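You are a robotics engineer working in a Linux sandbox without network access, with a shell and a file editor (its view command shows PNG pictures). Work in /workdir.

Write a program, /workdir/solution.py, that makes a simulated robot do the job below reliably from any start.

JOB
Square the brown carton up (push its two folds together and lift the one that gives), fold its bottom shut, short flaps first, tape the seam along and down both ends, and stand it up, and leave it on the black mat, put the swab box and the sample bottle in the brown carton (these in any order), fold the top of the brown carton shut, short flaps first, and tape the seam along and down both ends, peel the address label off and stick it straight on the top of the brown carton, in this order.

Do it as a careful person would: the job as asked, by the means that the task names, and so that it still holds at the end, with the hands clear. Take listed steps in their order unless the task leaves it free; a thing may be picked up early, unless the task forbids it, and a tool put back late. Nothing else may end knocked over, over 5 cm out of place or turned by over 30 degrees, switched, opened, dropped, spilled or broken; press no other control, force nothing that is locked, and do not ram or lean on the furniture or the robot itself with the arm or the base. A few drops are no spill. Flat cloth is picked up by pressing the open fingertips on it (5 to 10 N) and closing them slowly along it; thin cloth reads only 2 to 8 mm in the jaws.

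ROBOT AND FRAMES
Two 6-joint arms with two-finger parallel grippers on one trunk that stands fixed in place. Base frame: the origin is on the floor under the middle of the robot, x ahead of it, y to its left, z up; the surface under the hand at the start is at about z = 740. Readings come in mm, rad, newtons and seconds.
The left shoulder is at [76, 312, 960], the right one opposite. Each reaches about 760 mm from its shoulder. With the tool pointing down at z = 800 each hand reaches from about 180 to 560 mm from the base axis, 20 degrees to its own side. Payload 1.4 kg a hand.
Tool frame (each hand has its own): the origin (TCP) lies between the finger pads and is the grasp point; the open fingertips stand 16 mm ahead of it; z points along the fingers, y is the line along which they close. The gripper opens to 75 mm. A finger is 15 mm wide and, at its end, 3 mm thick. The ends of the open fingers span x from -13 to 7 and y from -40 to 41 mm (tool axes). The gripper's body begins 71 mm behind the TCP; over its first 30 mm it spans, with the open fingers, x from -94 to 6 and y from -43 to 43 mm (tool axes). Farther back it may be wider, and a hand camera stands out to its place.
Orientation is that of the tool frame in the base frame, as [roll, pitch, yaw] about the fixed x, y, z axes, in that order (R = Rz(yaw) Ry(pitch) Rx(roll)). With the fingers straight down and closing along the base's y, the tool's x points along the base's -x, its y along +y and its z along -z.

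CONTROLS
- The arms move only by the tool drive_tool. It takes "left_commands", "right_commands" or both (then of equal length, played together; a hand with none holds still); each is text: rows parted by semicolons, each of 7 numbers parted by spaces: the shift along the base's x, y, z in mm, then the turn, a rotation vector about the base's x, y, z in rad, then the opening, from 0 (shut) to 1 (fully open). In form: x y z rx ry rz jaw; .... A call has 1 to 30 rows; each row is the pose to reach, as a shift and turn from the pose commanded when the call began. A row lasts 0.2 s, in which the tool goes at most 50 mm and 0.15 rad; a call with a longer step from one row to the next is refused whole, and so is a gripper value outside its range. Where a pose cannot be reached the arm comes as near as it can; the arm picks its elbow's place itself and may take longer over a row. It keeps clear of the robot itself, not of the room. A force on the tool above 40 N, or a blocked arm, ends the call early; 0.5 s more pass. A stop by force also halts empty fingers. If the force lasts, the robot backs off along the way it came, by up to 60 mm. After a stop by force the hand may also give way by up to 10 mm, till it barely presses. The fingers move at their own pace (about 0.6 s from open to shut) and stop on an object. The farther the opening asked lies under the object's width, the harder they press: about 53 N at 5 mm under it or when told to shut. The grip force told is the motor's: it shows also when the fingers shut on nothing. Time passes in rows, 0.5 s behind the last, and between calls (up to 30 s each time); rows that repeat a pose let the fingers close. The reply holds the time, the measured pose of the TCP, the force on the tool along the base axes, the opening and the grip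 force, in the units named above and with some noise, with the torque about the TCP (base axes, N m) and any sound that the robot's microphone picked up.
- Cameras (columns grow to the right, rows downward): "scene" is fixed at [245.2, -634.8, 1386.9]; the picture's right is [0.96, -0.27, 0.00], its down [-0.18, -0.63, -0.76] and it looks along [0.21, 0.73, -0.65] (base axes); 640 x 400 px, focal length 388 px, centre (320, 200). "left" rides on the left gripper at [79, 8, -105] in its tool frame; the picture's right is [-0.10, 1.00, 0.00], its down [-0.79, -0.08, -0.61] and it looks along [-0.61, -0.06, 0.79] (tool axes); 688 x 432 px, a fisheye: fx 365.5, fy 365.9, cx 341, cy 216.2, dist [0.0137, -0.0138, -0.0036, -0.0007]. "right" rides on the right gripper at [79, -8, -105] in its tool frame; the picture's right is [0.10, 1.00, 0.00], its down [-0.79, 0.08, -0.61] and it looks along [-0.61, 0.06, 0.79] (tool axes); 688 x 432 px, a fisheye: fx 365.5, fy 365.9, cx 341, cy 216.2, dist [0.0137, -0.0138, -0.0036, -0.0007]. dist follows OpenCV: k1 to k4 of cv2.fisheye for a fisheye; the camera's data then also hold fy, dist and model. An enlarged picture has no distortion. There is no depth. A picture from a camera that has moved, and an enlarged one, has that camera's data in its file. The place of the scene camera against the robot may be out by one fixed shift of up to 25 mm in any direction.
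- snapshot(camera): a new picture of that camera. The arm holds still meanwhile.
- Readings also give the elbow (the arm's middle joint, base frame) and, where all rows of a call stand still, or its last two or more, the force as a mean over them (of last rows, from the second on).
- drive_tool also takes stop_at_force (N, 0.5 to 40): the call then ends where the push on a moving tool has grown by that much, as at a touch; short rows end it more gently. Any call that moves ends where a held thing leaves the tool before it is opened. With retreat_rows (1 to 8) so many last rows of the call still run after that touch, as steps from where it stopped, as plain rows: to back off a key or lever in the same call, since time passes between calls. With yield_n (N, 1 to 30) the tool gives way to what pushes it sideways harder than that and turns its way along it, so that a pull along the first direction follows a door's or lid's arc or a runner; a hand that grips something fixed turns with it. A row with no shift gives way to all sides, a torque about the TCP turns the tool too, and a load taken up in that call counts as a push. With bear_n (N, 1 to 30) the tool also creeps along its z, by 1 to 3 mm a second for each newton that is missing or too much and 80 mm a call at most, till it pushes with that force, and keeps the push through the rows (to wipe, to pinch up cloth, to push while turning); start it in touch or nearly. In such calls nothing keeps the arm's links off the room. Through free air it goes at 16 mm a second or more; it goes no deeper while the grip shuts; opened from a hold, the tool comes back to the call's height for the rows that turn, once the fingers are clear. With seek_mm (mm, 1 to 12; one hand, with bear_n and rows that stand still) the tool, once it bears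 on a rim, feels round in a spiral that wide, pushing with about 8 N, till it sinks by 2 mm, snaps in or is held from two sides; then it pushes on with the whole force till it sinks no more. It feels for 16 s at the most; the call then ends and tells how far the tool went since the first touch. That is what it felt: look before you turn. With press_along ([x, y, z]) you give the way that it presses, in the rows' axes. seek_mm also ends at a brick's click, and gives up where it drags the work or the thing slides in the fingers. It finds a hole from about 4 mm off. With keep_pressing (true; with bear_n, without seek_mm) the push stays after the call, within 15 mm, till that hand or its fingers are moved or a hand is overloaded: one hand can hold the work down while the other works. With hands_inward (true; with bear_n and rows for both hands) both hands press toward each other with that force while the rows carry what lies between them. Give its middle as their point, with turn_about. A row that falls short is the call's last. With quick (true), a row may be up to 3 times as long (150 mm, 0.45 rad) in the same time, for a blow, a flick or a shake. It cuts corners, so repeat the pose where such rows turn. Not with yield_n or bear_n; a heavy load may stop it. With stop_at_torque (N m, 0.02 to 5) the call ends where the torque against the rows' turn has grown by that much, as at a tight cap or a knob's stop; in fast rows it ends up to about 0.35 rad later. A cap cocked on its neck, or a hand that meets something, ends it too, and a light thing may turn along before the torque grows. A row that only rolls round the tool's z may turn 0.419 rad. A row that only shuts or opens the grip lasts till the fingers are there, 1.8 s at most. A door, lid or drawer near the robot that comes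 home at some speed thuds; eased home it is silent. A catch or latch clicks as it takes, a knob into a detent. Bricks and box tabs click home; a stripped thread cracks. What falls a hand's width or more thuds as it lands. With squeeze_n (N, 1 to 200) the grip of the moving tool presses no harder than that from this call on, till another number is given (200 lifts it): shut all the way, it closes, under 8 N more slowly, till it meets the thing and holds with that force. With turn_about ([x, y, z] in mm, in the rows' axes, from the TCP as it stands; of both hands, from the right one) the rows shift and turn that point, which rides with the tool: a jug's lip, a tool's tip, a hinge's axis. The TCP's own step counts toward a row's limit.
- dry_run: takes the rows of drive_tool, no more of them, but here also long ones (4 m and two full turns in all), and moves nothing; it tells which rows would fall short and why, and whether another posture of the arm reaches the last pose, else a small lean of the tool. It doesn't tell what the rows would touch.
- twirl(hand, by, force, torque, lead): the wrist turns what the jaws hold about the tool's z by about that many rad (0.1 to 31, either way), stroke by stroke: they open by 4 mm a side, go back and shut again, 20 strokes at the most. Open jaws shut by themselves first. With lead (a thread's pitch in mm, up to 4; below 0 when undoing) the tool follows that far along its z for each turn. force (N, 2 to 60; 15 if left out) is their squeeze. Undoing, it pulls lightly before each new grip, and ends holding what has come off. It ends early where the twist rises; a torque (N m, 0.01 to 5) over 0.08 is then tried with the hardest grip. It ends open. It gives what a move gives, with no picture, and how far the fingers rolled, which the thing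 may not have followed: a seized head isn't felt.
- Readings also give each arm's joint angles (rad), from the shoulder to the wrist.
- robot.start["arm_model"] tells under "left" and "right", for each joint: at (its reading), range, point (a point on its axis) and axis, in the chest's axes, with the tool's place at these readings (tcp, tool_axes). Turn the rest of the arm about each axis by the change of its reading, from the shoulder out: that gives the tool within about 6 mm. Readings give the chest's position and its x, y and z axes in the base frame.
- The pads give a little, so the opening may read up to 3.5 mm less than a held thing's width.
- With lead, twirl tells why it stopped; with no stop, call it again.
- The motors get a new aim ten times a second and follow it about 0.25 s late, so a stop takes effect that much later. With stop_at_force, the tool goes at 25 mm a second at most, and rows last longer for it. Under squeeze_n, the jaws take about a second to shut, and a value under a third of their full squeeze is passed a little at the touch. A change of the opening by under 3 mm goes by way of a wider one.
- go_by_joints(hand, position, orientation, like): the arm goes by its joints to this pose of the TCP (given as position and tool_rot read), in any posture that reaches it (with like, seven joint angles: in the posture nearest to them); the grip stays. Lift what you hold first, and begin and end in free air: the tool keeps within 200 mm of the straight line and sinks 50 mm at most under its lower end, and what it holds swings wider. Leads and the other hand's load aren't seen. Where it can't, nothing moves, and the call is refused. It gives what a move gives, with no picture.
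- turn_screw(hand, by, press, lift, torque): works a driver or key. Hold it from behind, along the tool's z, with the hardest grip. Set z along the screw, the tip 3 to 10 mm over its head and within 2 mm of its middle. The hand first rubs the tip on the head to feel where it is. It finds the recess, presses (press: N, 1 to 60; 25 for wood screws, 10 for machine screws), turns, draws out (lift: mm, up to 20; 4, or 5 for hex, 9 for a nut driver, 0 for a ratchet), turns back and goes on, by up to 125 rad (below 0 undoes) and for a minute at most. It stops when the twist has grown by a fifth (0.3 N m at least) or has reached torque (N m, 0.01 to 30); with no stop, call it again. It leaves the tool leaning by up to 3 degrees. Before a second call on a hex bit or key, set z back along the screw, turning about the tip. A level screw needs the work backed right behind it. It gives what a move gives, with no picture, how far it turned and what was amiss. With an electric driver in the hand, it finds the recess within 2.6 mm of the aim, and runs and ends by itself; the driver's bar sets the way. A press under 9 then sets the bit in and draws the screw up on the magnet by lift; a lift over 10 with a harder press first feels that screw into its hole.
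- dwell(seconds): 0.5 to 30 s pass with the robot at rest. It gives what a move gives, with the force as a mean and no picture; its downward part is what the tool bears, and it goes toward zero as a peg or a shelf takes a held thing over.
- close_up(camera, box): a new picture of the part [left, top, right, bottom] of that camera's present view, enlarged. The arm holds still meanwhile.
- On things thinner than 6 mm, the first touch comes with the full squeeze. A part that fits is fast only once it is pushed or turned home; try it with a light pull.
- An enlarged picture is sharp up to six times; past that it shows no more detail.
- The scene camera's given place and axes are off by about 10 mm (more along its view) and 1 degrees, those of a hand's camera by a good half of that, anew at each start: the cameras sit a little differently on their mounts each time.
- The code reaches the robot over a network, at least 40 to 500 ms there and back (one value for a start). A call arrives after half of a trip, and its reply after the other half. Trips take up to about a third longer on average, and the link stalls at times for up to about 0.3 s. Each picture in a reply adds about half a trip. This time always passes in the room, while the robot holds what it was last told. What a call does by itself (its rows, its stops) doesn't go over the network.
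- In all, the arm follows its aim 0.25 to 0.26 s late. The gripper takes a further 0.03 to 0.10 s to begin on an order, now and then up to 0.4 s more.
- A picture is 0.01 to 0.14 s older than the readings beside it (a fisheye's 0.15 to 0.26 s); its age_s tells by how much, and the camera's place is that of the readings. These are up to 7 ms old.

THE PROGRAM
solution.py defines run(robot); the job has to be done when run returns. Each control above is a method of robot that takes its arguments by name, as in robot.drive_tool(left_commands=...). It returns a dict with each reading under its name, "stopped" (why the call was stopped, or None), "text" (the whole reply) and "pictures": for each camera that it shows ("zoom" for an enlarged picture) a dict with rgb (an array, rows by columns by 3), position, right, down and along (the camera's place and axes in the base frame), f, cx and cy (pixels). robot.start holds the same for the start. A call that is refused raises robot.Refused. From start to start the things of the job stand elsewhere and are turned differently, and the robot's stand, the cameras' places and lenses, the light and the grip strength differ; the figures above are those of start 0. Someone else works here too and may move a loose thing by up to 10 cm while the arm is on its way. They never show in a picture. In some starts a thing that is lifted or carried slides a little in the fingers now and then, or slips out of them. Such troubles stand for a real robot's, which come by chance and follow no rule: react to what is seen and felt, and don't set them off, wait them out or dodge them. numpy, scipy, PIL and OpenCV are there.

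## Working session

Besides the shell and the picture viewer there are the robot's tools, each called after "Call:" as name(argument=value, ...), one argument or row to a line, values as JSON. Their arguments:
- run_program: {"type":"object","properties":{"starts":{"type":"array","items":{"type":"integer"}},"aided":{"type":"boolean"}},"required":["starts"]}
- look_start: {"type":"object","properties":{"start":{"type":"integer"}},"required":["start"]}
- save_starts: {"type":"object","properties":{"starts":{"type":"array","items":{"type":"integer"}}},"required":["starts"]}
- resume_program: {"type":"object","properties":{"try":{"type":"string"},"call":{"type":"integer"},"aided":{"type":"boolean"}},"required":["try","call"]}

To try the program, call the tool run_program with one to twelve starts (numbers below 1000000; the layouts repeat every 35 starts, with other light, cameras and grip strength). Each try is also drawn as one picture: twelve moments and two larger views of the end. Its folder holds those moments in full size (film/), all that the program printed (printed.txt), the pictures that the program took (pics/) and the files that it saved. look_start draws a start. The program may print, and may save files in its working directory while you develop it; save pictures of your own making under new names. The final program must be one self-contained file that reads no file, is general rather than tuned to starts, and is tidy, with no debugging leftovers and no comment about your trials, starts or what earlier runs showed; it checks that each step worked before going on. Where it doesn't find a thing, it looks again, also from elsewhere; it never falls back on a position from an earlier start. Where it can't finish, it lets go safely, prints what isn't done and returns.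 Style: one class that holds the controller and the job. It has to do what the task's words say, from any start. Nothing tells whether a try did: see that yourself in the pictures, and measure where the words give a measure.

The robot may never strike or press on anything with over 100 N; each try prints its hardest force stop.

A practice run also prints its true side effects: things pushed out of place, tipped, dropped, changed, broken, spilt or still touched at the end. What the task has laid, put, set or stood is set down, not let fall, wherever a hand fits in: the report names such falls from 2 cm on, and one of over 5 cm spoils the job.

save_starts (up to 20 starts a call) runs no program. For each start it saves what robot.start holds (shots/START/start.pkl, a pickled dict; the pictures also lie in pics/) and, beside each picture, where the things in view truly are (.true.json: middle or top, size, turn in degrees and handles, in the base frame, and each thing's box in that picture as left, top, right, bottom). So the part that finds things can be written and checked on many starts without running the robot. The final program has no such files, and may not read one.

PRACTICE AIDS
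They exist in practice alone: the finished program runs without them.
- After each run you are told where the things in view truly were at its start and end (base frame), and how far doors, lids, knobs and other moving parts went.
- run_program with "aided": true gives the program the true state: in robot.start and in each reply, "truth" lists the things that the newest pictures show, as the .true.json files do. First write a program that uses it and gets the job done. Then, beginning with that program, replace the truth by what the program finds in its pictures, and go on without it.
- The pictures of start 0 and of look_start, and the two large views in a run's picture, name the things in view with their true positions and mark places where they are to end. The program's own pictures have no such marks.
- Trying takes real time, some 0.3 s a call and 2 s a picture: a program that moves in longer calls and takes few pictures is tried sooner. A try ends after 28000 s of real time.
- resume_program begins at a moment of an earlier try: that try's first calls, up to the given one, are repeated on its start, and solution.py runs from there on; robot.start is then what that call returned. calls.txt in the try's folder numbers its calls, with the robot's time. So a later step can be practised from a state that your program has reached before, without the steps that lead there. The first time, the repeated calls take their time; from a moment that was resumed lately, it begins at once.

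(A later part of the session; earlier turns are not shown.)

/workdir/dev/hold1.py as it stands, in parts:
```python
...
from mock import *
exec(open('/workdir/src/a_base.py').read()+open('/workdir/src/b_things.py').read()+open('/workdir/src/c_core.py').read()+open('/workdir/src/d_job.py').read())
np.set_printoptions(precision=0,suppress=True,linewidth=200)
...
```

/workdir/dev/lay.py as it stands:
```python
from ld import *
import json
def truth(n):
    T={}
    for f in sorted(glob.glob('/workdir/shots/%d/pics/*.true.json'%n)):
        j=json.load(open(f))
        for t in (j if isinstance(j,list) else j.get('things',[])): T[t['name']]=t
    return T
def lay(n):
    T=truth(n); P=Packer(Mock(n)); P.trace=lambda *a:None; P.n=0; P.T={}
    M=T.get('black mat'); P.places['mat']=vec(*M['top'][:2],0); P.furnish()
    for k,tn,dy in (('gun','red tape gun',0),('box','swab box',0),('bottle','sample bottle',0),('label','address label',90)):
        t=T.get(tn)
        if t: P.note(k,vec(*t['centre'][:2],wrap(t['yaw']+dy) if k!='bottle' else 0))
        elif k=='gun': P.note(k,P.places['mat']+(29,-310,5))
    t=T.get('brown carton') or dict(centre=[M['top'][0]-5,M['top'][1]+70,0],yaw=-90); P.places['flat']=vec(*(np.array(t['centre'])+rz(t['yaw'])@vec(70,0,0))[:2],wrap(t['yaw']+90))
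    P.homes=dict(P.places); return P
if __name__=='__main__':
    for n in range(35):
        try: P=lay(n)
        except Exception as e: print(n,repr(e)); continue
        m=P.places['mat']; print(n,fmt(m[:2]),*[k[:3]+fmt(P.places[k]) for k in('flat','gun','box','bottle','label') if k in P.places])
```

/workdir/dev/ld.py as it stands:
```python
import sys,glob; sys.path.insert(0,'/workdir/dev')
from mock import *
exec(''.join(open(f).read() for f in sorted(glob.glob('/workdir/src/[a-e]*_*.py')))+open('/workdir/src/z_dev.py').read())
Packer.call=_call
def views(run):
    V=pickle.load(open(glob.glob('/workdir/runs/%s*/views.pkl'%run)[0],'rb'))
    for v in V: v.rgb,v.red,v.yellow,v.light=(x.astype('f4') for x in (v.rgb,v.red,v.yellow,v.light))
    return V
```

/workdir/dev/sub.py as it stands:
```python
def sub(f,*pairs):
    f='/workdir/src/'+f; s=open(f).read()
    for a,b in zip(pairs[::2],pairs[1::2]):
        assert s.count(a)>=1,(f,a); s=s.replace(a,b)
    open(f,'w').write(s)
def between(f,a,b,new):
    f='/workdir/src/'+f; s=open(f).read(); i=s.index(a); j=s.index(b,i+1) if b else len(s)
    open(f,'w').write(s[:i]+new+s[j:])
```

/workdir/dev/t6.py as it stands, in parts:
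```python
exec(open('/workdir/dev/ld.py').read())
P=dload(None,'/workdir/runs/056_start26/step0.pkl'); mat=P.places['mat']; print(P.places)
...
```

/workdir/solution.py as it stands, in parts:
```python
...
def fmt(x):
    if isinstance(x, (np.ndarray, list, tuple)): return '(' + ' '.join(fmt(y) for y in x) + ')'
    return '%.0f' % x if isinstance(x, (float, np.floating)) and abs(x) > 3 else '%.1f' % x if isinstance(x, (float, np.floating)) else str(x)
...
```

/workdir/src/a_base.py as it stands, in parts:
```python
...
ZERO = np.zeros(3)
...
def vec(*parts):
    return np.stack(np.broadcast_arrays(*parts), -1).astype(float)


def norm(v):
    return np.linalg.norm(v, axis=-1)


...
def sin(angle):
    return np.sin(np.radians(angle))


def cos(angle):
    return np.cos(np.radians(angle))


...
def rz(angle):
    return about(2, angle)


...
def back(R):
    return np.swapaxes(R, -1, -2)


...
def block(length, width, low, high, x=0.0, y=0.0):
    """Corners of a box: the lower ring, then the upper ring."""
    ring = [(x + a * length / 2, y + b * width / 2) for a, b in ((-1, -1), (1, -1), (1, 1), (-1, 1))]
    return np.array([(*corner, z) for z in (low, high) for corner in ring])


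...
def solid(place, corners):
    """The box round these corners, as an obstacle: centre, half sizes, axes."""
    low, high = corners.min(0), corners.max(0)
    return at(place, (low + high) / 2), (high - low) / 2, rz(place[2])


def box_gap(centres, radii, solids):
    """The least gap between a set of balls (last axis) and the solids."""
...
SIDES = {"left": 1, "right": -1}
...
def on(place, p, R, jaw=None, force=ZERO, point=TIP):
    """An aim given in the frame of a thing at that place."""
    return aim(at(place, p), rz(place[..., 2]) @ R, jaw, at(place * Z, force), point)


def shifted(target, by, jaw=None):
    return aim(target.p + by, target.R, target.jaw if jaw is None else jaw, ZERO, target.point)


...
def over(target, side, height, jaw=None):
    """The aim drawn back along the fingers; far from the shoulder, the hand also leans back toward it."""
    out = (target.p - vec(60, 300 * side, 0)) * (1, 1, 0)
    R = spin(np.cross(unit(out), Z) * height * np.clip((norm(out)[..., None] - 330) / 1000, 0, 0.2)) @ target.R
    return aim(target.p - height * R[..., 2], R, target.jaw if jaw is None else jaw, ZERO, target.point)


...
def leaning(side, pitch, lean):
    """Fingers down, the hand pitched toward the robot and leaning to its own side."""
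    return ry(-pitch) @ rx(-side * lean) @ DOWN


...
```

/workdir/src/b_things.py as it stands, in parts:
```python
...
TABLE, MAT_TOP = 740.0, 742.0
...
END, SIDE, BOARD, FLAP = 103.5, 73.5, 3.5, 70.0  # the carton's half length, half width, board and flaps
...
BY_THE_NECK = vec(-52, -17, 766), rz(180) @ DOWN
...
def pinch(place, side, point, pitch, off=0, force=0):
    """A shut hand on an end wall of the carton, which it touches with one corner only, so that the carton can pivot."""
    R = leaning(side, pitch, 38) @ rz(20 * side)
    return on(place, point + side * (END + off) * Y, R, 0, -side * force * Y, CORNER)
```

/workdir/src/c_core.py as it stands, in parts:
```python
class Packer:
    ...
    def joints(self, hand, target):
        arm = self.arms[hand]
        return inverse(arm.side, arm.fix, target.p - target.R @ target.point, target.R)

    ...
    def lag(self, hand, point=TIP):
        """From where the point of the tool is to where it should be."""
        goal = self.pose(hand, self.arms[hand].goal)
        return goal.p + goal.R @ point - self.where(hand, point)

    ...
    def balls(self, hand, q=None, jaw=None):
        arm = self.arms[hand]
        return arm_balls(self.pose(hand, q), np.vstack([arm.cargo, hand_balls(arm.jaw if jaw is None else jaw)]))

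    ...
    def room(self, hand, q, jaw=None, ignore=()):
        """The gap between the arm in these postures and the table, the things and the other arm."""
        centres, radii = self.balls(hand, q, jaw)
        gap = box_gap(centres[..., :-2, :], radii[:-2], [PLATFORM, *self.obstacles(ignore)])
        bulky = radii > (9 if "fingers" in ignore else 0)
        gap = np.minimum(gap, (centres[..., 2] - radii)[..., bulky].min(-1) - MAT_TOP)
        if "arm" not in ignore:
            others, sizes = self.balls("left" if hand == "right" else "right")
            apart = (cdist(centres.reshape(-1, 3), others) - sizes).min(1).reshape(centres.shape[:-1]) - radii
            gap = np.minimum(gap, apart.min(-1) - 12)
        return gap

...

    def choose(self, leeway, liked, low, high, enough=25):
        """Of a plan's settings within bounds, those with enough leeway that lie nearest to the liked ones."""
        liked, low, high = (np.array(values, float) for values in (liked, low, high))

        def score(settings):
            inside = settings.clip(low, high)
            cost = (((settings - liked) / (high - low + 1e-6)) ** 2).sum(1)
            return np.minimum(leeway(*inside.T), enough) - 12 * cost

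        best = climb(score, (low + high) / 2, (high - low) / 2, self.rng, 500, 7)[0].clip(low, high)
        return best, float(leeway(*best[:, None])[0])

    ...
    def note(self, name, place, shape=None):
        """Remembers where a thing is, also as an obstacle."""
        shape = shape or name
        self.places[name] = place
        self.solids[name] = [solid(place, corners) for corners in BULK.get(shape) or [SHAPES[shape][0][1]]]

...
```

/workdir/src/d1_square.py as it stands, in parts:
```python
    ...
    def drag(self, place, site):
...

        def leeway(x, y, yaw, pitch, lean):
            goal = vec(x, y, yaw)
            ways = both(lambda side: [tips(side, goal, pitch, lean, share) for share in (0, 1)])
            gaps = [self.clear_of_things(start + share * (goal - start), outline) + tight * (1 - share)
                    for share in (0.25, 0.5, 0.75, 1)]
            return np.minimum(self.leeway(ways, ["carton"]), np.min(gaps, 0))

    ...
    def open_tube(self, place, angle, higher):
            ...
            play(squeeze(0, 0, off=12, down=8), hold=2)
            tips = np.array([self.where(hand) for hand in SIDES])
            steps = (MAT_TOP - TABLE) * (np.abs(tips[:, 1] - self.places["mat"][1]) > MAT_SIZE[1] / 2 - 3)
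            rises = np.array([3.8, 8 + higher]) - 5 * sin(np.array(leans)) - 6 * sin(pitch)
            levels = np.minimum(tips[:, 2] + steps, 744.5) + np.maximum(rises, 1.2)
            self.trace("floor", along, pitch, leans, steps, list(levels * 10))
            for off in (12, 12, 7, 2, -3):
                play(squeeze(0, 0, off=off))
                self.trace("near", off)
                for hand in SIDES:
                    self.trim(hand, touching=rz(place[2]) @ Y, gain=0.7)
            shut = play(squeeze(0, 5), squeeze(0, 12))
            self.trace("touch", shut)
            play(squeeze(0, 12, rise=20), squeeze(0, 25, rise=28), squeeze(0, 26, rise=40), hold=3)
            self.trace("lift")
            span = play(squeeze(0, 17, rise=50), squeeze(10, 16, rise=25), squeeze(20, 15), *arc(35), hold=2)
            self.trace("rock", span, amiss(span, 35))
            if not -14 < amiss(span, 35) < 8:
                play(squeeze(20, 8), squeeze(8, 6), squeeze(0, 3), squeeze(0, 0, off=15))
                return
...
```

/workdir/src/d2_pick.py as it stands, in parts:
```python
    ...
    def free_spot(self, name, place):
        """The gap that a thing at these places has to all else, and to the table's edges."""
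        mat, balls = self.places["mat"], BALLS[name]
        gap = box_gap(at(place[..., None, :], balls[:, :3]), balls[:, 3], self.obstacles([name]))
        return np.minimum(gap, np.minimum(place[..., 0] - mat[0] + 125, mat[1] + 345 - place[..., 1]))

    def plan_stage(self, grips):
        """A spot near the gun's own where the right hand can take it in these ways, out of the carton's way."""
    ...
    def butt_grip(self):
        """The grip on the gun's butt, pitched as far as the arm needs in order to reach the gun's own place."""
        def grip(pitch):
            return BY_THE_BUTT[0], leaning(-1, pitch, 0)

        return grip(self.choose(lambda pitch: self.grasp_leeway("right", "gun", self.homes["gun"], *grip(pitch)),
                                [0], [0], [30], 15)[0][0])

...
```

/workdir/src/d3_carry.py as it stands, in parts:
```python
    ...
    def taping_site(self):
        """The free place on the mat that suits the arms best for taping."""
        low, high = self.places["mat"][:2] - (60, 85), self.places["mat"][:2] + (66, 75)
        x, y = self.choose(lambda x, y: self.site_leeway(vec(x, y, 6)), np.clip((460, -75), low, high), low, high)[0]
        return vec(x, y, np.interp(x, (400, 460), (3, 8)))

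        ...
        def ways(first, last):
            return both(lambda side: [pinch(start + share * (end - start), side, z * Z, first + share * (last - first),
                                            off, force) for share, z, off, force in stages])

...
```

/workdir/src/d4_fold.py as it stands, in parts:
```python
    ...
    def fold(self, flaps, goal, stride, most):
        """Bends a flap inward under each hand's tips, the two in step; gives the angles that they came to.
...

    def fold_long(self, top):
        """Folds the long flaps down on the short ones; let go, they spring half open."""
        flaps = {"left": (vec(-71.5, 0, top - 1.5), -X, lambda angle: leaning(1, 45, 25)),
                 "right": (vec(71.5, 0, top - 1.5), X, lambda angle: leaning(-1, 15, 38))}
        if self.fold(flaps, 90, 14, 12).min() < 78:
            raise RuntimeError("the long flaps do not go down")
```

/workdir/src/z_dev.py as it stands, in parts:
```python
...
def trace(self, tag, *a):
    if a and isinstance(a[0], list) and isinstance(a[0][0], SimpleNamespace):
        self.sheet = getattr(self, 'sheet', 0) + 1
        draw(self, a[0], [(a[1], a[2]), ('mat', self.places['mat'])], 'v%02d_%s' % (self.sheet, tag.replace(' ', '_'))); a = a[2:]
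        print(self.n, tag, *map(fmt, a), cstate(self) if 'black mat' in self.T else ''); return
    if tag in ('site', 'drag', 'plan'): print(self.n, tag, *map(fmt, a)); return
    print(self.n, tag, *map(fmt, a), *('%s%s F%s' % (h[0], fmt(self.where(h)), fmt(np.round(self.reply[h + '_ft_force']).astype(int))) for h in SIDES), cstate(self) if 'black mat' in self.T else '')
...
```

```bash
cd /workdir; sed -i 's/@ rz(20 \* side)/@ rz(-20 * side)/' src/b_things.py; cat > dev/p3.py <<'EOF'
from lay import *
for n in (map(int,sys.argv[1:]) if sys.argv[1:] else range(35)):
    P=lay(n); m=P.places['mat']; o=[]; P.trace=lambda tag,*a:o.append(a)
    P.note('carton',m+(0,60,0),'lying tube'); site=P.taping_site()
    g=P.butt_grip(); st=P.plan_stage([g,BY_THE_NECK])
    parts=[]
    for grip in (g,BY_THE_NECK):
        grasp=on(st,*grip,.7,point=ZERO)
        for t in (grasp,shifted(grasp,35*Z),over(grasp,-1,100)):
            q,s=P.joints('right',t); parts.append((3*s,P.room('right',q,.7,['fingers','gun','arm'])))
    print(n,fmt(m[:2]),'stage',fmt(st),fmt(o[0][0][1]),fmt(o[0][1][1]),fmt(P.free_spot('gun',st)),fmt(parts))
EOF
cd dev; python3 p3.py 0 3 8 6 16
```

```text
0 (435 -50) stage (465 -299 57) 22 22 22 ((142 50) (124 50) (115 50) (25 28) (25 50) (27 50))
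3 (385 0.0) stage (344 -250 -42) 16 20 21 ((110 27) (117 50) (118 50) (20 32) (20 33) (20 50))
8 (435 0.0) stage (561 -311 86) 21 19 21 ((51 37) (36 41) (85 49) (36 22) (21 43) (109 50))
6 (335 0.0) stage (457 -329 81) 13 12 13 ((85 20) (85 25) (87 50) (110 13) (110 29) (111 50))
16 (535 -150) stage (562 -404 53) 22 22 22 ((55 50) (40 50) (141 50) (42 26) (42 50) (44 50))
```

```bash
cd /workdir; cat > /tmp/e.py <<'EOF'
import sys; sys.path.insert(0,'/workdir/dev')
from sub import *
sub('c_core.py','''        centres, radii = self.balls(hand, q, jaw)
        gap = box_gap''','''        centres, radii = self.balls(hand, q, jaw)
        if "fingers" in ignore:
            count = len(self.arms[hand].cargo)
            centres, radii = centres[..., count:, :], radii[count:]
        gap = box_gap''')
EOF
python3 /tmp/e.py; ./res - 0 6
```

```text
1749 solution.py
```

Call:
run_program(
  starts=[3,8],
  aided=true,
)

```text
start 3: the program ran to its end; ended at 190 s after 90 calls; force stops 0; side effects: none; picture: runs/060_start3/film.png
truly, at the start (base frame, mm): brown carton middle [380.0, 70.0, 744.0], turned -90.0 degrees; black mat top [385.0, 0.0, 742.0], turned -90.0 degrees; swab box middle [307.0, 259.0, 760.0], turned 50.0 degrees; brown carton inside top [335.0, 70.0, 815.0], turned -90.0 degrees; sample bottle middle [425.0, 329.0, 777.0], turned 29.0 degrees; address label middle [540.0, 275.0, 815.0], turned -90.0 degrees; brown carton back bottom flap middle [294.0, -70.0, 753.0], turned to 0.0 degrees (shut 90.0, open 0.0); brown carton front bottom flap middle [294.0, 70.0, 744.0], turned to 0.0 degrees (shut 90.0, open 0.0); brown carton right bottom flap middle [298.0, -100.0, 746.0], turned to -0.0 degrees (shut 90.0,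 open 0.0); brown carton left bottom flap middle [298.0, 100.0, 750.0], turned to 0.0 degrees (shut 90.0, open 0.0); brown carton back wall middle [380.0, -70.0, 753.0], turned to 178.0 degrees (shut 90.0, open 0.0); brown carton right wall middle [380.0, -100.0, 746.0], turned to 2.0 degrees (shut 90.0, open 0.0); brown carton left wall middle [380.0, 100.0, 750.0], turned to 2.0 degrees (shut 90.0, open 0.0); brown carton back top flap middle [466.0, -70.0, 753.0], turned to 0.0 degrees (shut 90.0, open 0.0); brown carton left top flap middle [462.0, 100.0, 750.0], turned to 0.0 degrees (shut 90.0, open 0.0); brown carton right top flap middle [462.0, -100.0, 746.0], turned to -0.0 degrees (shut 90.0, open 0.0)
truly, at the end (base frame, mm): brown carton middle [380.0, -85.0, 863.0], turned -83.0 degrees; black mat top [385.0, 0.0, 742.0], turned -90.0 degrees; swab box middle [307.0, 259.0, 760.0], turned 50.0 degrees; brown carton inside top [451.0, -76.0, 908.0], turned -83.0 degrees; sample bottle middle [425.0, 329.0, 777.0], turned 29.0 degrees; address label middle [540.0, 275.0, 815.0], turned -90.0 degrees; brown carton front bottom flap middle [379.0, -85.0, 950.0], turned to -1.3 degrees (shut 90.0, open 0.0); brown carton left bottom flap middle [442.0, -13.0, 906.0], turned to 96.7 degrees (shut 90.0, open 0.0); brown carton right bottom flap middle [461.0, -145.0, 905.0], turned to 98.0 degrees (shut 90.0, open 0.0); brown carton back bottom flap middle [524.0, -73.0, 950.0], turned to -1.4 degrees (shut 90.0, open 0.0); brown carton left wall middle [439.0, 22.0, 863.0], turned to 87.2 degrees (shut 90.0, open 0.0); brown carton right wall middle [464.0, -180.0, 863.0], turned to 87.2 degrees (shut 90.0, open 0.0); brown carton back wall middle [523.0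, -73.0, 863.0], turned to 92.8 degrees (shut 90.0, open 0.0); brown carton front top flap middle [380.0, -85.0, 777.0], turned to 0.6 degrees (shut 90.0, open 0.0); brown carton left top flap middle [439.0, 22.0, 781.0], turned to 0.0 degrees (shut 90.0, open 0.0); brown carton right top flap middle [464.0, -180.0, 781.0], turned to 0.5 degrees (shut 90.0, open 0.0)
truly, parts that move: brown carton back bottom flap turns from 90 (shut) to 0 (open) degrees: 0 at the start, -2.3 to 0 on the way, -1.4 at the end; brown carton front bottom flap turns from 90 (shut) to 0 (open) degrees: 0 at the start, -2.2 to 0.2 on the way, -1.3 at the end; brown carton right bottom flap turns from 90 (shut) to 0 (open) degrees: -0 at the start, -0 to 150.7 on the way, 98 at the end; brown carton left bottom flap turns from 90 (shut) to 0 (open) degrees: 0 at the start, 0 to 148.5 on the way, 96.7 at the end; brown carton back wall turns from 90 (shut) to 0 (open) degrees: 178 at the start, 45 to 178 on the way, 92.8 at the end; brown carton right wall turns from 90 (shut) to 0 (open) degrees: 2 at the start, 2 to 135 on the way, 87.2 at the end; brown carton left wall turns from 90 (shut) to 0 (open) degrees: 2 at the start, 2 to 135 on the way, 87.2 at the end; brown carton back top flap turns from 90 (shut) to 0 (open) degrees: 0 at the start, 0 to 1.1 on the way, 1.1 at the end

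start 8: the program ran to its end; ended at 188 s after 93 calls; force stops 0; side effects: none; picture: runs/060_start8/film.png
truly, at the start (base frame, mm): brown carton middle [430.0, 70.0, 744.0], turned -90.0 degrees; black mat top [435.0, 0.0, 742.0], turned -90.0 degrees; swab box middle [503.0, 287.0, 760.0], turned 88.0 degrees; brown carton inside top [385.0, 70.0, 815.0], turned -90.0 degrees; sample bottle middle [363.0, 324.0, 777.0], turned 83.0 degrees; address label middle [590.0, 275.0, 815.0], turned -90.0 degrees; brown carton back bottom flap middle [344.0, -70.0, 753.0], turned to 0.0 degrees (shut 90.0, open 0.0); brown carton right bottom flap middle [348.0, -100.0, 746.0], turned to -0.0 degrees (shut 90.0, open 0.0); brown carton front bottom flap middle [344.0, 70.0, 744.0], turned to 0.0 degrees (shut 90.0, open 0.0); brown carton left bottom flap middle [348.0, 100.0, 750.0], turned to 0.0 degrees (shut 90.0, open 0.0); brown carton back wall middle [430.0, -70.0, 753.0], turned to 178.0 degrees (shut 90.0, open 0.0); brown carton right wall middle [430.0, -100.0, 746.0], turned to 2.0 degrees (shut 90.0, open 0.0); brown carton left wall middle [430.0, 100.0, 750.0], turned to 2.0 degrees (shut 90.0, open 0.0); brown carton back top flap middle [516.0, -70.0, 753.0], turned to 0.0 degrees (shut 90.0, open 0.0); brown carton front top flap middle [516.0, 70.0, 744.0], turned to 0.0 degrees (shut 90.0, open 0.0); brown carton left top flap middle [512.0, 100.0, 750.0], turned to 0.0 degrees (shut 90.0, open 0.0)
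truly, at the end (base frame, mm): brown carton middle [391.0, -94.0, 863.0], turned -85.0 degrees; swab box middle [503.0, 287.0, 760.0], turned 88.0 degrees; brown carton inside top [462.0, -87.0, 908.0], turned -85.0 degrees; sample bottle middle [363.0, 324.0, 777.0], turned 83.0 degrees; address label middle [590.0, 275.0, 815.0], turned -90.0 degrees; brown carton front bottom flap middle [390.0, -94.0, 950.0], turned to -1.4 degrees (shut 90.0, open 0.0); brown carton right bottom flap middle [470.0, -157.0, 906.0], turned to 97.0 degrees (shut 90.0, open 0.0); brown carton left bottom flap middle [455.0, -25.0, 907.0], turned to 95.7 degrees (shut 90.0, open 0.0); brown carton right wall middle [471.0, -192.0, 863.0], turned to 87.2 degrees (shut 90.0, open 0.0); brown carton back bottom flap middle [535.0, -88.0, 950.0], turned to -1.4 degrees (shut 90.0, open 0.0); brown carton left wall middle [454.0, 11.0, 863.0], turned to 87.2 degrees (shut 90.0, open 0.0); brown carton back wall middle [534.0, -88.0, 863.0], turned to 92.8 degrees (shut 90.0, open 0.0); brown carton front top flap middle [391.0, -94.0, 777.0], turned to 0.2 degrees (shut 90.0, open 0.0); brown carton right top flap middle [471.0, -192.0, 781.0], turned to -0.0 degrees (shut 90.0, open 0.0); brown carton left top flap middle [454.0, 11.0, 781.0], turned to 0.0 degrees (shut 90.0, open 0.0); red tape gun middle [556.0, -325.0, 769.0], turned 84.0 degrees
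truly, parts that move: brown carton back bottom flap turns from 90 (shut) to 0 (open) degrees: 0 at the start, -2.1 to 0 on the way, -1.4 at the end; brown carton right bottom flap turns from 90 (shut) to 0 (open) degrees: -0 at the start, -0 to 150.7 on the way, 97 at the end; brown carton front bottom flap turns from 90 (shut) to 0 (open) degrees: 0 at the start, -2.3 to 1.7 on the way, -1.4 at the end; brown carton left bottom flap turns from 90 (shut) to 0 (open) degrees: 0 at the start, 0 to 147.6 on the way, 95.7 at the end; brown carton back wall turns from 90 (shut) to 0 (open) degrees: 178 at the start, 45 to 178 on the way, 92.8 at the end; brown carton right wall turns from 90 (shut) to 0 (open) degrees: 2 at the start, 2 to 135 on the way, 87.2 at the end; brown carton left wall turns from 90 (shut) to 0 (open) degrees: 2 at the start, 2 to 135 on the way, 87.2 at the end; brown carton back top flap turns from 90 (shut) to 0 (open) degrees: 0 at the start, -0.1 to 0.4 on the way, 0.3 at the end
```

```bash
cd /workdir; N=110 W=190 ./logs
```

```text
== 060_start3
DONE 0 survey the table call 22 time 40.3
mat(7 -2.6 -0.4) flat(0.2 -0.9 0.7) apex (0.8 -11 0.9 -11) (-10 -0.4 -4 1.1) gun(4 -1.4 0.4) box(-0.7 1.2 0.3) bottle(0.4 4 -0.0) label(0.8 2.1 0.6)
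DONE 1 bring the contents near call 22 time 40.3
26 tube (389 71 -1.1) 2.7 C~[388  68 744] y-90 t0 
26 site (370 83 -0.6 -6 11 27 20) 17 (389 71 -1.1) 14
31 floor -24 14 (30 23) (2.0 0.0) (7442 7480) l(363 193 741) F(-2 1 9) r(355 -191 743) F(-2 -6 18) C~[388  68 744] y-90 t0 
32 near 12 l(363 192 742) F(0 2 4) r(359 -186 746) F(-1 -1 1) C~[388  68 744] y-90 t0 
33 near 12 l(370 188 745) F(0 1 1) r(360 -186 747) F(-1 -1 0) C~[388  68 744] y-90 t0 
34 near 7 l(367 184 744) F(0 0 -1) r(360 -180 747) F(0 0 0) C~[388  68 744] y-90 t0 
35 near 2 l(367 178 744) F(1 1 0) r(360 -175 748) F(-2 -1 0) C~[388  68 744] y-90 t0 
36 near -3 l(366 173 744) F(-1 1 0) r(360 -171 748) F(-1 -3 1) C~[388  68 744] y-90 t0 
37 touch 338 l(366 170 748) F(1 12 -1) r(359 -168 750) F(1 -11 0) C~[388  68 744] y-90 t0 
38 lift l(364 163 788) F(0 24 3) r(360 -165 752) F(-1 -25 -3) C~[388  68 744] y-90 t0 LW=15
39 rock 323 -0.4 l(368 170 748) F(2 11 -2) r(359 -142 829) F(0 -11 4) C~[388  68 744] y-90 t0 LW=38
40 arc 50 1.5 l(368 172 746) F(-1 7 0) r(360 -117 855) F(0 -7 4) C~[388  68 744] y-90 t0 LW=53
41 arc 70 -3.0 l(367 172 748) F(-1 3 -2) r(362 -70 881) F(-3 -5 4) C~[388  68 744] y-90 t0 LW=77
42 arc 90 -5 l(367 168 749) F(2 1 -2) r(363 -26 886) F(-2 -4 1) C~[388  68 744] y-90 t0 LW=98
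43 arc 110 15 l(371 171 749) F(3 8 -1) r(350 -5 870) F(-1 -7 1) C~[388  68 744] y-90 t0 LW=118
44 over l(371 167 800) F(2 11 -4) r(353 6 867) F(-2 -13 13) C~[388  68 744] y-90 t0 LW=135
45 off l(367 187 744) F(0 0 0) r(358 -53 887) F(0 1 4) C~[388  68 744] y-90 t0 LW=92
49 tube (382 41 -8) 94 C=[379  52 744] y-98 t0 LW=90
DONE 2 square the carton up call 49 time 101.5
51 locate gun (423 -296 12) (0.2 5 1.5) 0.9 0.8 C=[379  52 744] y-98 t0 LW=90
53 locate gun (422 -294 12) (-0.7 1.7 0.6) 0.9 0.7 C=[379  52 744] y-98 t0 LW=90
55 grip gun 22 l(311 188 889) F(0 0 0) r(351 -328 750) F(-1 0 1) C=[379  52 744] y-98 t0 LW=90
56 plan ((515 -327 84) 17) ((302 -234 -70) 20)
62 put gun (302 -234 -70) l(311 188 890) F(0 -1 0) r(260 -167 820) F(1 1 -2) C=[379  52 744] y-98 t0 LW=90
DONE 3 lay the tape gun ready call 62 time 125.6
62 plan (458 -75 8) (19 10) 18
66 carry 4 l(364 149 791) F(0 7 2) r(334 -58 792) F(0 -8 1) C=[379  47 744] y-97 t0 LW=82
67 carry 7 l(422 25 915) F(-3 6 0) r(452 -180 915) F(-3 -5 0) C=[380 -80 889] y-80 t101 LW=83
68 carry 8 l(423 25 900) F(-2 6 1) r(453 -180 900) F(0 -6 0) C=[385 -80 865] y-80 t91 LW=82
69 carry None l(420 52 944) F(-1 1 -1) r(457 -207 943) F(2 1 -1) C=[385 -80 863] y-80 t90 LW=82
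73 see standing tube (461 -79 10) (122 86) (1.0 0.8) C=[385 -80 863] y-80 t90 LW=82
DONE 4 stand the carton on end call 73 time 152.0
73 plan 22 (12)
77 fold 0 (2.8 2.6) (0 0) l(428 19 969) F(0 2 1) r(464 -183 967) F(4 -1 0) C=[386 -84 863] y-80 t90 LW=82
78 fold 31 (29 29) (-0.4 -0.4) l(430 -5 962) F(-3 5 2) r(463 -159 961) F(3 -4 3) C=[387 -84 863] y-80 t90 LB=28 LW=83 RB=26
79 fold 57 (54 55) (-0.2 -0.1) l(435 -23 947) F(-2 4 3) r(461 -140 945) F(2 -4 3) C=[388 -85 863] y-81 t90 LB=53 LW=85 RB=53
80 fold 82 (80 81) (0.2 0.1) l(438 -33 924) F(-2 1 4) r(459 -131 924) F(3 -1 5) C=[388 -86 863] y-82 t90 LB=79 LW=87 RB=80
81 fold 108 (108 107) (0.5 0.4) l(438 -31 899) F(-2 2 2) r(459 -131 900) F(1 -1 5) C=[388 -86 863] y-82 t90 LB=108 LW=87 RB=107
82 fold 135 (133 136) (0.5 0.6) l(437 -22 878) F(-1 1 2) r(459 -142 876) F(-1 0 3) C=[388 -86 863] y-82 t90 LB=132 LW=87 RB=135
83 fold 152 (151 152) (0.7 0.4) l(436 -9 868) F(0 -1 2) r(460 -154 866) F(2 3 4) C=[388 -86 863] y-82 t90 LB=147 LW=87 RB=150
84 dwelt l(435 -9 867) F(2 0 3) r(460 -154 866) F(1 1 2) C=[388 -86 863] y-81 t90 LB=148 LW=87 RB=150
85 folded l(433 -11 999) F(-4 3 -2) r(459 -152 997) F(-3 -1 -2) C=[387 -87 863] y-83 t90 LB=96 LW=87 RB=98
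89 see standing tube (463 -83 6) (91) (0.9 0.9) C=[387 -87 863] y-83 t90 LB=96 LW=87 RB=98
  File "solution.py", line 1384, in fold
    self.bring(**{hand: shifted(target, 45 * Z) for hand, target in tips(0, forces, 22).items()})
    ~~~~~~~~~~^^^^^^^^^^^^^^^^^^^^^^^^^^^^^^^^^^^^^^^^^^^^^^^^^^^^^^^^^^^^^^^^^^^^^^^^^^^^^^^^^^^
  File "solution.py", line 695, in bring
    self.travel(other, targets[other])
    ~~~~~~~~~~~^^^^^^^^^^^^^^^^^^^^^^^
  File "solution.py", line 672, in travel
    raise RuntimeError("the %s hand cannot reach its next pose" % hand)
RuntimeError: the right hand cannot reach its next pose
calls 90 cpu 15 time 190.0
== 060_start8
DONE 0 survey the table call 23 time 37.2
mat(-4 10 1.5) flat(-2.1 -4 -0.0) apex (-4 -8 -2.0 -9) (6 5 -4 4) gun(-1.1 -4 -0.9) box(1.2 -1.2 -0.4) bottle(1.1 1.4 -0.0) label(0.0 -1.7 0.1)
DONE 1 bring the contents near call 23 time 37.2
27 tube (425 81 2.7) 0.9 C~[425  80 744] y-90 t0 
27 site (411 72 -9 -24 7 26 29) 21 (425 81 2.7) 14
32 floor -39 13 (30 23) (0.0 0.0) (7432 7479) l(376 201 742) F(-1 4 12) r(394 -182 743) F(-3 -3 14) C~[425  80 744] y-90 t0 
33 near 12 l(377 197 743) F(-3 3 4) r(396 -178 746) F(0 -1 -2) C~[425  80 744] y-90 t0 
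34 near 12 l(377 197 743) F(-4 4 7) r(400 -178 748) F(-1 0 -1) C~[425  80 744] y-90 t0 
35 near 7 l(377 197 743) F(-5 9 11) r(398 -172 748) F(1 0 -1) C~[425  80 744] y-90 t0 
36 near 2 l(377 196 742) F(-3 12 15) r(397 -168 749) F(0 -1 0) C~[425  80 744] y-90 t0 
37 near -3 l(377 195 742) F(-6 17 20) r(396 -162 748) F(0 -2 0) C~[425  80 744] y-90 t0 
38 touch 336 l(390 180 747) F(0 10 1) r(396 -157 750) F(-3 -10 1) C~[425  80 744] y-90 t0 
39 lift l(396 171 791) F(0 24 2) r(394 -153 752) F(2 -22 -3) C~[425  80 744] y-90 t0 LW=14
40 rock 322 0.6 l(396 178 749) F(-1 10 0) r(394 -134 827) F(0 -10 4) C~[425  80 744] y-90 t0 LW=35
41 arc 50 4 l(394 180 748) F(4 8 -4) r(395 -111 853) F(-2 -7 5) C~[425  80 744] y-90 t0 LW=50
42 arc 70 4 l(394 180 748) F(0 6 -1) r(396 -67 880) F(-4 -5 4) C~[425  80 744] y-90 t0 LW=72
43 arc 90 -2.9 l(394 180 746) F(0 3 0) r(396 -11 888) F(-2 -3 4) C~[425  80 744] y-90 t0 LW=96
44 arc 110 5 l(396 179 749) F(2 6 -1) r(383 16 869) F(-4 -7 2) C~[425  80 744] y-90 t0 LW=129
45 over l(390 178 799) F(2 10 -9) r(380 19 873) F(-2 -15 25) C~[425  80 744] y-90 t0 LB=2 LW=135
46 off l(392 195 745) F(-1 -1 0) r(388 -43 887) F(0 2 8) C~[425  80 744] y-90 t0 LW=96
50 tube (424 45 -7) 95 C~[424  80 744] y-90 t0 LW=90
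DONE 2 square the carton up call 50 time 97.2
52 locate gun (471 -282 13) (4 7 2.8) 0.9 0.8 C=[425  50 744] y-99 t0 LW=90
55 locate gun (470 -281 14) (-1.5 0.9 0.7) 0.8 0.7 C=[425  50 744] y-99 t0 LW=90
58 grip gun 22 l(378 202 899) F(1 0 -1) r(399 -316 748) F(4 0 0) C=[425  50 744] y-99 t0 LW=90
59 plan ((561 -309 86) 19) ((351 -246 -44) 15)
65 put gun (561 -309 86) l(378 202 899) F(0 -1 0) r(559 -385 817) F(5 0 0) C=[425  50 744] y-99 t0 LW=90
DONE 3 lay the tape gun ready call 65 time 122.2
65 plan (460 -75 8) (25 10) 42
69 carry 4 l(403 152 793) F(2 6 0) r(378 -53 793) F(-2 -5 0) C=[425  50 744] y-99 t0 LW=84
70 carry 7 l(425 26 915) F(-2 8 1) r(453 -179 916) F(-2 -6 0) C=[382 -79 884] y-83 t99 LW=83
71 carry 8 l(426 26 902) F(-1 7 2) r(452 -179 900) F(2 -6 2) C=[387 -78 863] y-83 t90 LW=83
72 carry None l(423 52 944) F(0 0 -1) r(457 -209 944) F(0 0 0) C=[387 -78 863] y-83 t90 LW=83
76 see standing tube (461 -79 8) (122 80) (1.0 0.8) C=[387 -78 863] y-83 t90 LW=83
DONE 4 stand the carton on end call 76 time 150.1
76 plan 18 (12)
80 fold 0 (2.5 2.0) (0 0) l(426 20 968) F(-2 2 -1) r(456 -184 966) F(6 -3 2) C=[389 -83 863] y-83 t90 LW=83
81 fold 30 (28 27) (-0.4 -0.3) l(427 -4 962) F(-4 4 2) r(455 -161 961) F(4 -4 3) C=[389 -83 863] y-83 t90 LB=26 LW=83 RB=24
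82 fold 55 (54 53) (-0.1 0.1) l(430 -23 947) F(-4 4 4) r(454 -143 946) F(3 -3 3) C=[390 -83 863] y-84 t90 LB=52 LW=85 RB=50
83 fold 81 (78 80) (0.2 0.5) l(433 -33 926) F(0 2 4) r(452 -131 924) F(3 -2 4) C=[391 -84 863] y-84 t90 LB=77 LW=87 RB=79
84 fold 106 (106 106) (0.5 0.6) l(434 -32 901) F(0 1 3) r(452 -132 901) F(-2 -1 3) C=[390 -84 863] y-84 t90 LB=105 LW=87 RB=106
85 fold 134 (134 132) (0.6 0.6) l(433 -21 878) F(0 -1 4) r(452 -142 880) F(0 1 3) C=[390 -84 863] y-84 t90 LB=131 LW=87 RB=132
86 fold 152 (151 151) (0.6 1.0) l(432 -10 868) F(-1 -1 2) r(453 -155 868) F(0 2 2) C=[390 -84 863] y-84 t90 LB=146 LW=87 RB=150
87 dwelt l(432 -9 868) F(0 -2 1) r(453 -155 868) F(1 1 2) C=[390 -84 863] y-84 t90 LB=147 LW=87 RB=150
88 folded l(432 -10 1000) F(-5 5 -4) r(453 -154 999) F(-5 -1 -2) C=[390 -84 863] y-85 t90 LB=95 LW=87 RB=97
92 see standing tube (462 -78 7) (88) (0.9 0.9) C=[390 -85 863] y-85 t90 LB=95 LW=87 RB=97
  File "solution.py", line 1384, in fold
    self.bring(**{hand: shifted(target, 45 * Z) for hand, target in tips(0, forces, 22).items()})
    ~~~~~~~~~~^^^^^^^^^^^^^^^^^^^^^^^^^^^^^^^^^^^^^^^^^^^^^^^^^^^^^^^^^^^^^^^^^^^^^^^^^^^^^^^^^^^
  File "solution.py", line 695, in bring
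    self.travel(other, targets[other])
    ~~~~~~~~~~~^^^^^^^^^^^^^^^^^^^^^^^
  File "solution.py", line 672, in travel
    raise RuntimeError("the %s hand cannot reach its next pose" % hand)
RuntimeError: the right hand cannot reach its next pose
calls 93 cpu 16 time 188.4
```

```bash
cd /workdir; cat > dev/p4.py <<'EOF'
from lay import *
P=lay(3)
def tips(place,top,side,angle,pitch,lean,off=0,up=0):
    hinge,out=vec(-71.5*side,0,top-1.5),-side*X
    along, normal = Z * cos(angle) - out * sin(angle), Z * sin(angle) + out * cos(angle)
    return on(place, hinge + 54 * along + (4 + off) * normal+up*Z, leaning(side,pitch,lean), 0)
ps=np.arange(5,61,5.)
for place in (vec(400,-70,3),vec(465,-80,8),vec(480,-110,8),vec(480,-60,8),vec(400,-35,3)):
  for top in (916,848):
    print(place,top)
    for hand,side in SIDES.items():
        print('  ',hand,fmt(np.round(P.leeway({hand:[tips(place,top,side,a,ps,35,o,u) for a,o,u in((0,22,45),(0,0,0),(90,0,0),(90,0,85))]},['carton']))))
    g=[]
    for p in ps:
        P.arms['left'].q=P.joints('left',tips(place,top,1,90,40,32))[0]; P.arms['left'].jaw=0
        g.append(P.room('right',P.joints('right',tips(place,top,-1,90,p,38))[0],0,[*P.solids,'fingers']))
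    print('   gap',fmt(g))
EOF
cd dev; python3 p4.py
```

```text
[400. -70.   3.] 916
   left (50 50 50 50 50 50 50 50 50 50 50 50)
   right (-71 -14 43 50 50 50 50 50 50 50 50 50)
   gap (12 12 11 10 8 7 5 4 3 2.5 1.5 -0.1)
[400. -70.   3.] 848
   left (50 50 50 50 50 50 50 43 30 18 6 -5)
   right (12 19 27 35 44 50 50 50 50 50 50 50)
   gap (12 12 11 10 8 7 5 4 3 2.5 1.5 -0.1)
[465. -80.   8.] 916
   left (25 50 50 50 50 50 50 50 50 50 50 50)
   right (-330 -262 -193 -125 -57 10 38 39 39 40 40 40)
   gap (12 12 11 10 8 7 5 4 3 2.5 1.5 -0.1)
[465. -80.   8.] 848
   left (50 50 50 50 50 50 50 50 50 50 50 50)
   right (-217 -148 -80 -17 -9 -2.0 7 13 19 25 32 38)
   gap (12 12 11 10 8 7 5 4 3 2.5 1.5 -0.1)
[ 480. -110.    8.] 916
   left (-61 -21 20 50 50 50 50 50 50 50 50 50)
   right (-371 -302 -232 -162 -92 -23 24 24 25 25 25 25)
   gap (12 12 11 10 8 7 5 4 3 2.5 1.5 -0.1)
[ 480. -110.    8.] 848
   left (43 50 50 50 50 50 50 50 50 50 50 50)
   right (-258 -188 -119 -50 -24 -17 -8 -0.0 8 15 20 25)
   gap (12 12 11 10 8 7 5 4 3 2.5 1.5 -0.1)
[480. -60.   8.] 916
   left (15 50 50 50 50 50 50 50 50 50 50 50)
   right (-396 -326 -255 -185 -115 -46 21 24 25 25 25 25)
   gap (12 12 11 10 8 7 5 4 3 2.5 1.5 -0.1)
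[480. -60.   8.] 848
   left (50 50 50 50 50 50 50 50 50 50 50 50)
   right (-283 -213 -142 -73 -24 -17 -8 -0.0 8 15 20 25)
   gap (12 12 11 10 8 7 5 4 3 2.5 1.5 -0.1)
[400. -35.   3.] 916
   left (50 50 50 50 50 50 50 50 50 50 50 50)
   right (-93 -36 21 50 50 50 50 50 50 50 50 50)
   gap (12 12 11 10 8 7 5 4 3 2.5 1.5 -0.1)
[400. -35.   3.] 848
   left (50 50 50 50 50 50 50 43 30 18 6 -5)
   right (12 19 27 35 44 50 50 50 50 50 50 50)
   gap (12 12 11 10 8 7 5 4 3 2.5 1.5 -0.1)
```

```bash
cd /workdir; cat > /tmp/e.py <<'EOF'
import sys; sys.path.insert(0,'/workdir/dev')
from sub import *
between('c_core.py','    def leeway(','    def choose(','''    def leeway(self, ways, ignore=(), other_arm=False, work=()):
        """For each variant of the hands' aims: the least of the room round the arms and thrice the joints' slack.

        The work is solids that only the fingers may come near.
        """
        worst = np.inf
        for hand, way in ways.items():
            for target in way:
                q, slack = self.joints(hand, target)
                room = self.room(hand, q, target.jaw, ["fingers", *ignore] + ["arm"] * (not other_arm))
                worst = np.minimum(worst, np.minimum(3 * slack, room))
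                if work:
                    centres, radii = self.balls(hand, q, target.jaw)
                    worst = np.minimum(worst, box_gap(centres[..., radii > 8, :], radii[radii > 8], work))
        return worst

    def apart(self, aims):
        """The gap between the two arms at these aims."""
        (left, left_radii), (right, right_radii) = (self.balls(hand, self.joints(hand, aims[hand])[0], 0)
                                                    for hand in SIDES)
        squares = (left ** 2).sum(-1)[..., None] + (right ** 2).sum(-1)[..., None, :] - 2 * left @ back(right)
        return (np.sqrt(np.abs(squares)) - left_radii[:, None] - right_radii).min((-1, -2))

''')
between('d4_fold.py','    def fold_long(',None,'''    def fold_long(self, top):
        """Folds the long flaps down on the short ones; let go, they spring half open."""
        place = self.places["carton"]
        walls = [solid(place, block(2 * SIDE, 2 * END, TABLE, top))]
        upright = [solid(place, block(BOARD, 2 * END, top, top + FLAP, x)) for x in (-71.5, 71.5)]

        def flaps(left_pitch, left_lean, pitch, lean, roll):
            return {"left": (vec(-71.5, 0, top - 1.5), -X, lambda angle: leaning(1, left_pitch, left_lean)),
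                    "right": (vec(71.5, 0, top - 1.5), X, lambda angle: leaning(-1, pitch, lean) @ rz(roll))}

        def leeway(*settings):
            def tips(out, z):
                return {hand: on(place, hinge + out * outward + z * Z, axes(0), 0)
                        for hand, (hinge, outward, axes) in flaps(*settings).items()}

            first, last = ({hand: [tips(*spot)[hand] for spot in spots] for hand in SIDES}
                           for spots in (((26, 99), (4, 54)), ((-54, 4), (-54, 89))))
            return np.min([self.leeway(first, ["carton"], work=walls + upright), self.apart(tips(-54, 4)) - 6,
                           self.leeway(last, ["carton"], work=walls)], 0)

        settings, gap = self.choose(leeway, (40, 30, 15, 38, 0), (15, 15, 10, 20, -90), (50, 45, 60, 55, 90), 16)
        self.trace("plan", settings, gap)
        if self.fold(flaps(*settings), 90, 14, 12).min() < 78:
            raise RuntimeError("the long flaps do not go down")

''')
sub('d1_square.py','''                self.trace("near", off)
                for hand in SIDES:
''','''                self.trace("near", off)
                levels += [1.2 * (norm(self.lag(hand)) > 7) for hand in SIDES]
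                for hand in SIDES:
''')
EOF
python3 /tmp/e.py; cat > dev/p4.py <<'EOF'
from lay import *
P=lay(3); P.trace=lambda t,*a:print(fmt(a)); P.fold=lambda *a:np.array([90])
for place in (vec(400,-70,3),vec(465,-80,8),vec(480,-110,8),vec(480,-60,8),vec(400,-35,3)):
  for top in (916,848):
    print(place,top,end=' '); P.places['carton']=place; t=time.time(); P.fold_long(top)
print(time.time()-t)
EOF
cd dev; python3 p4.py
```

```text
[400. -70.   3.] 916 ((40 29 16 39 -5) 17)
[400. -70.   3.] 848 ((40 30 15 38 1.3) 17)
[465. -80.   8.] 916 ((44 33 30 41 12) 15)
[465. -80.   8.] 848 ((50 33 30 45 -37) 15)
[ 480. -110.    8.] 916 ((45 34 33 38 14) 14)
[ 480. -110.    8.] 848 ((45 42 38 47 -49) 14)
[480. -60.   8.] 916 ((42 29 33 45 -23) 14)
[480. -60.   8.] 848 ((41 41 38 46 -47) 14)
[400. -35.   3.] 916 ((40 31 16 38 4) 17)
[400. -35.   3.] 848 ((40 30 15 39 1.0) 17)
0.9689085483551025
```

```bash
cd /workdir; ./res 060_start3 5 7
```

```text
060_start3 call 73
1781 solution.py
```

Call:
resume_program(
  try="060_start3",
  call=73,
  aided=true,
)

```text
start 3: the program ran to its end; ended at 168 s after 10 calls; force stops 1, the hardest at 40 N; side effects: lab carton left bottom is still touched; lab carton right bottom is still touched; picture: runs/061_start3/film.png
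truly, at the start (base frame, mm): brown carton middle [380.0, 70.0, 744.0], turned -90.0 degrees; black mat top [385.0, 0.0, 742.0], turned -90.0 degrees; swab box middle [307.0, 259.0, 760.0], turned 50.0 degrees; brown carton inside top [335.0, 70.0, 815.0], turned -90.0 degrees; sample bottle middle [425.0, 329.0, 777.0], turned 29.0 degrees; address label middle [540.0, 275.0, 815.0], turned -90.0 degrees; brown carton back bottom flap middle [294.0, -70.0, 753.0], turned to 0.0 degrees (shut 90.0, open 0.0); brown carton front bottom flap middle [294.0, 70.0, 744.0], turned to 0.0 degrees (shut 90.0, open 0.0); brown carton right bottom flap middle [298.0, -100.0, 746.0], turned to -0.0 degrees (shut 90.0, open 0.0); brown carton left bottom flap middle [298.0, 100.0, 750.0], turned to 0.0 degrees (shut 90.0, open 0.0); brown carton back wall middle [380.0, -70.0, 753.0], turned to 178.0 degrees (shut 90.0, open 0.0); brown carton right wall middle [380.0, -100.0, 746.0], turned to 2.0 degrees (shut 90.0, open 0.0); brown carton left wall middle [380.0, 100.0, 750.0], turned to 2.0 degrees (shut 90.0, open 0.0); brown carton back top flap middle [466.0, -70.0, 753.0], turned to 0.0 degrees (shut 90.0, open 0.0); brown carton left top flap middle [462.0, 100.0, 750.0], turned to 0.0 degrees (shut 90.0, open 0.0); brown carton right top flap middle [462.0, -100.0, 746.0], turned to -0.0 degrees (shut 90.0, open 0.0)
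truly, at the end (base frame, mm): brown carton middle [414.0, -84.0, 863.0], turned -69.0 degrees; black mat top [385.0, 0.0, 742.0], turned -90.0 degrees; swab box middle [307.0, 259.0, 760.0], turned 50.0 degrees; brown carton inside top [482.0, -58.0, 906.0], turned -69.0 degrees; sample bottle middle [425.0, 329.0, 777.0], turned 29.0 degrees; address label middle [540.0, 275.0, 815.0], turned -90.0 degrees; brown carton left bottom flap middle [456.0, -6.0, 921.0], turned to 69.5 degrees (shut 90.0, open 0.0); brown carton right bottom flap middle [515.0, -131.0, 919.0], turned to 71.1 degrees (shut 90.0, open 0.0); brown carton front bottom flap middle [404.0, -88.0, 948.0], turned to -21.1 degrees (shut 90.0, open 0.0); brown carton left wall middle [448.0, 26.0, 861.0], turned to 80.6 degrees (shut 90.0, open 0.0); brown carton right wall middle [521.0, -164.0, 861.0], turned to 80.6 degrees (shut 90.0, open 0.0); brown carton back bottom flap middle [570.0, -48.0, 942.0], turned to -23.5 degrees (shut 90.0, open 0.0); brown carton back wall middle [554.0, -54.0, 859.0], turned to 99.4 degrees (shut 90.0, open 0.0); brown carton left top flap middle [446.0, 23.0, 779.0], turned to 3.4 degrees (shut 90.0, open 0.0); brown carton right top flap middle [519.0, -166.0, 779.0], turned to -1.2 degrees (shut 90.0, open 0.0); brown carton front top flap middle [411.0, -86.0, 777.0], turned to -2.0 degrees (shut 90.0, open 0.0)
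truly, parts that move: brown carton back bottom flap turns from 90 (shut) to 0 (open) degrees: 0 at the start, -32.2 to 0 on the way, -23.5 at the end; brown carton front bottom flap turns from 90 (shut) to 0 (open) degrees: 0 at the start, -33.1 to 0.4 on the way, -21.1 at the end; brown carton right bottom flap turns from 90 (shut) to 0 (open) degrees: -0 at the start, -0 to 71.1 on the way, 71.1 at the end; brown carton left bottom flap turns from 90 (shut) to 0 (open) degrees: 0 at the start, 0 to 69.5 on the way, 69.5 at the end; brown carton back wall turns from 90 (shut) to 0 (open) degrees: 178 at the start, 45 to 178 on the way, 99.4 at the end; brown carton right wall turns from 90 (shut) to 0 (open) degrees: 2 at the start, 2 to 135 on the way, 80.6 at the end; brown carton left wall turns from 90 (shut) to 0 (open) degrees: 2 at the start, 2 to 135 on the way, 80.6 at the end; brown carton back top flap turns from 90 (shut) to 0 (open) degrees: 0 at the start, 0 to 0 on the way, 0 at the end
```

```bash
cd /workdir; N=110 W=190 ./logs | tail -n +12
```

```text
    ~~~~~~~~~^^^^^^^^^^^^^^^^^^^^^^^^^^^^^^^^^^^^^^^^^^^^^^^^^^^^^^^^^^^^^^^^^^^^^^^^^^
  File "solution.py", line 576, in move
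    return self.drive(orders, {hand: jaw[1:] for hand, jaw in jaws.items()}, hold)
           ~~~~~~~~~~^^^^^^^^^^^^^^^^^^^^^^^^^^^^^^^^^^^^^^^^^^^^^^^^^^^^^^^^^^^^^
  File "solution.py", line 546, in drive
    raise RuntimeError("a move was cut short: %s" % (reply["stopped"] or "out of reach"))
RuntimeError: a move was cut short: stopped in row 3 (right hand): the force on the tool passed its limit at 40 N (the readings are from after the stop); the commanded pose is now the measur
calls 83 cpu 1 time 167.6
```

```bash
cd /workdir; N=110 W=250 ./logs | head -12; ls runs/061_start3 runs/061_start3/film; cat runs/061_start3/calls.txt | tail -12
```

```text
== 061_start3
73 plan 22 (12)
77 fold 0 (3 2.7) (0 0) l(428 19 969) F(-2 1 -1) r(463 -183 966) F(3 -2 1) C=[389 -83 863] y-65 t90 LW=66
78 fold 31 (27 27) (-0.5 -0.4) l(431 -4 963) F(-4 7 6) r(463 -160 961) F(0 -5 3) C=[391 -82 863] y-65 t90 BB=-4 FB=-5 LB=19 LW=66 RB=16
79 fold 55 (50 48) (0.0 0.1) l(434 -22 951) F(-5 10 9) r(466 -142 952) F(1 -9 11) C=[394 -81 863] y-65 t90 BB=-15 FB=-18 FT=-2 LB=42 LW=66 RB=37
80 fold 76 (65 65) (0.9 1.3) l(441 -29 938) F(-5 10 16) r(469 -130 939) F(0 -7 15) C=[399 -80 863] y-66 t90 BB=-29 FB=-31 FT=-6 LB=58 LW=68 RB=56
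81 fold 93 (76 75) (2.5 2.9) l(457 -27 928) F(-2 10 21) r(477 -128 929) F(-1 -9 23) C=[413 -79 861] y-68 t91 BB=-31 FB=-32 FT=-14 LB=63 LW=71 RB=62 RT=-3
82 fold 103 (84 83) (5 5) l(459 -25 920) F(-4 10 26) r(476 -130 921) F(-4 -10 32) C=[414 -81 861] y-68 t91 BB=-32 FB=-33 FT=-14 LB=66 LW=73 RB=65 RT=-3
   [83] stopped in row 3 (right hand): the force on the tool passed its limit at 40 N (the readings are from after the stop); the commanded pose is now the measured one (-37 29 84 35 3 -42) (14 23 93 38 22 4) (-37 29 83 33 7 -42) (14 22 93 36 21 5)
  File "solution.py", line 1402, in fold
    self.move(7, 1, **tips(angle, {hand: 2 + force for hand, force in forces.items()}))
    ~~~~~~~~~^^^^^^^^^^^^^^^^^^^^^^^^^^^^^^^^^^^^^^^^^^^^^^^^^^^^^^^^^^^^^^^^^^^^^^^^^^
runs/061_start3:
calls.txt
film
film.png
log.txt
pics
printed.txt
solution.py

runs/061_start3/film:
00_0s.png
01_15s.png
02_30s.png
03_47s.png
04_61s.png
05_75s.png
06_97s.png
07_110s.png
08_124s.png
09_140s.png
10_158s.png
11_168s.png
72 149.6 s drive_tool
73 149.8 s snapshot
74 152.2 s drive_tool
75 155.0 s drive_tool
76 156.6 s drive_tool
77 158.1 s drive_tool
78 160.1 s drive_tool
79 161.8 s drive_tool
80 163.4 s drive_tool
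81 164.9 s drive_tool
82 166.3 s drive_tool
83 167.6 s drive_tool
```

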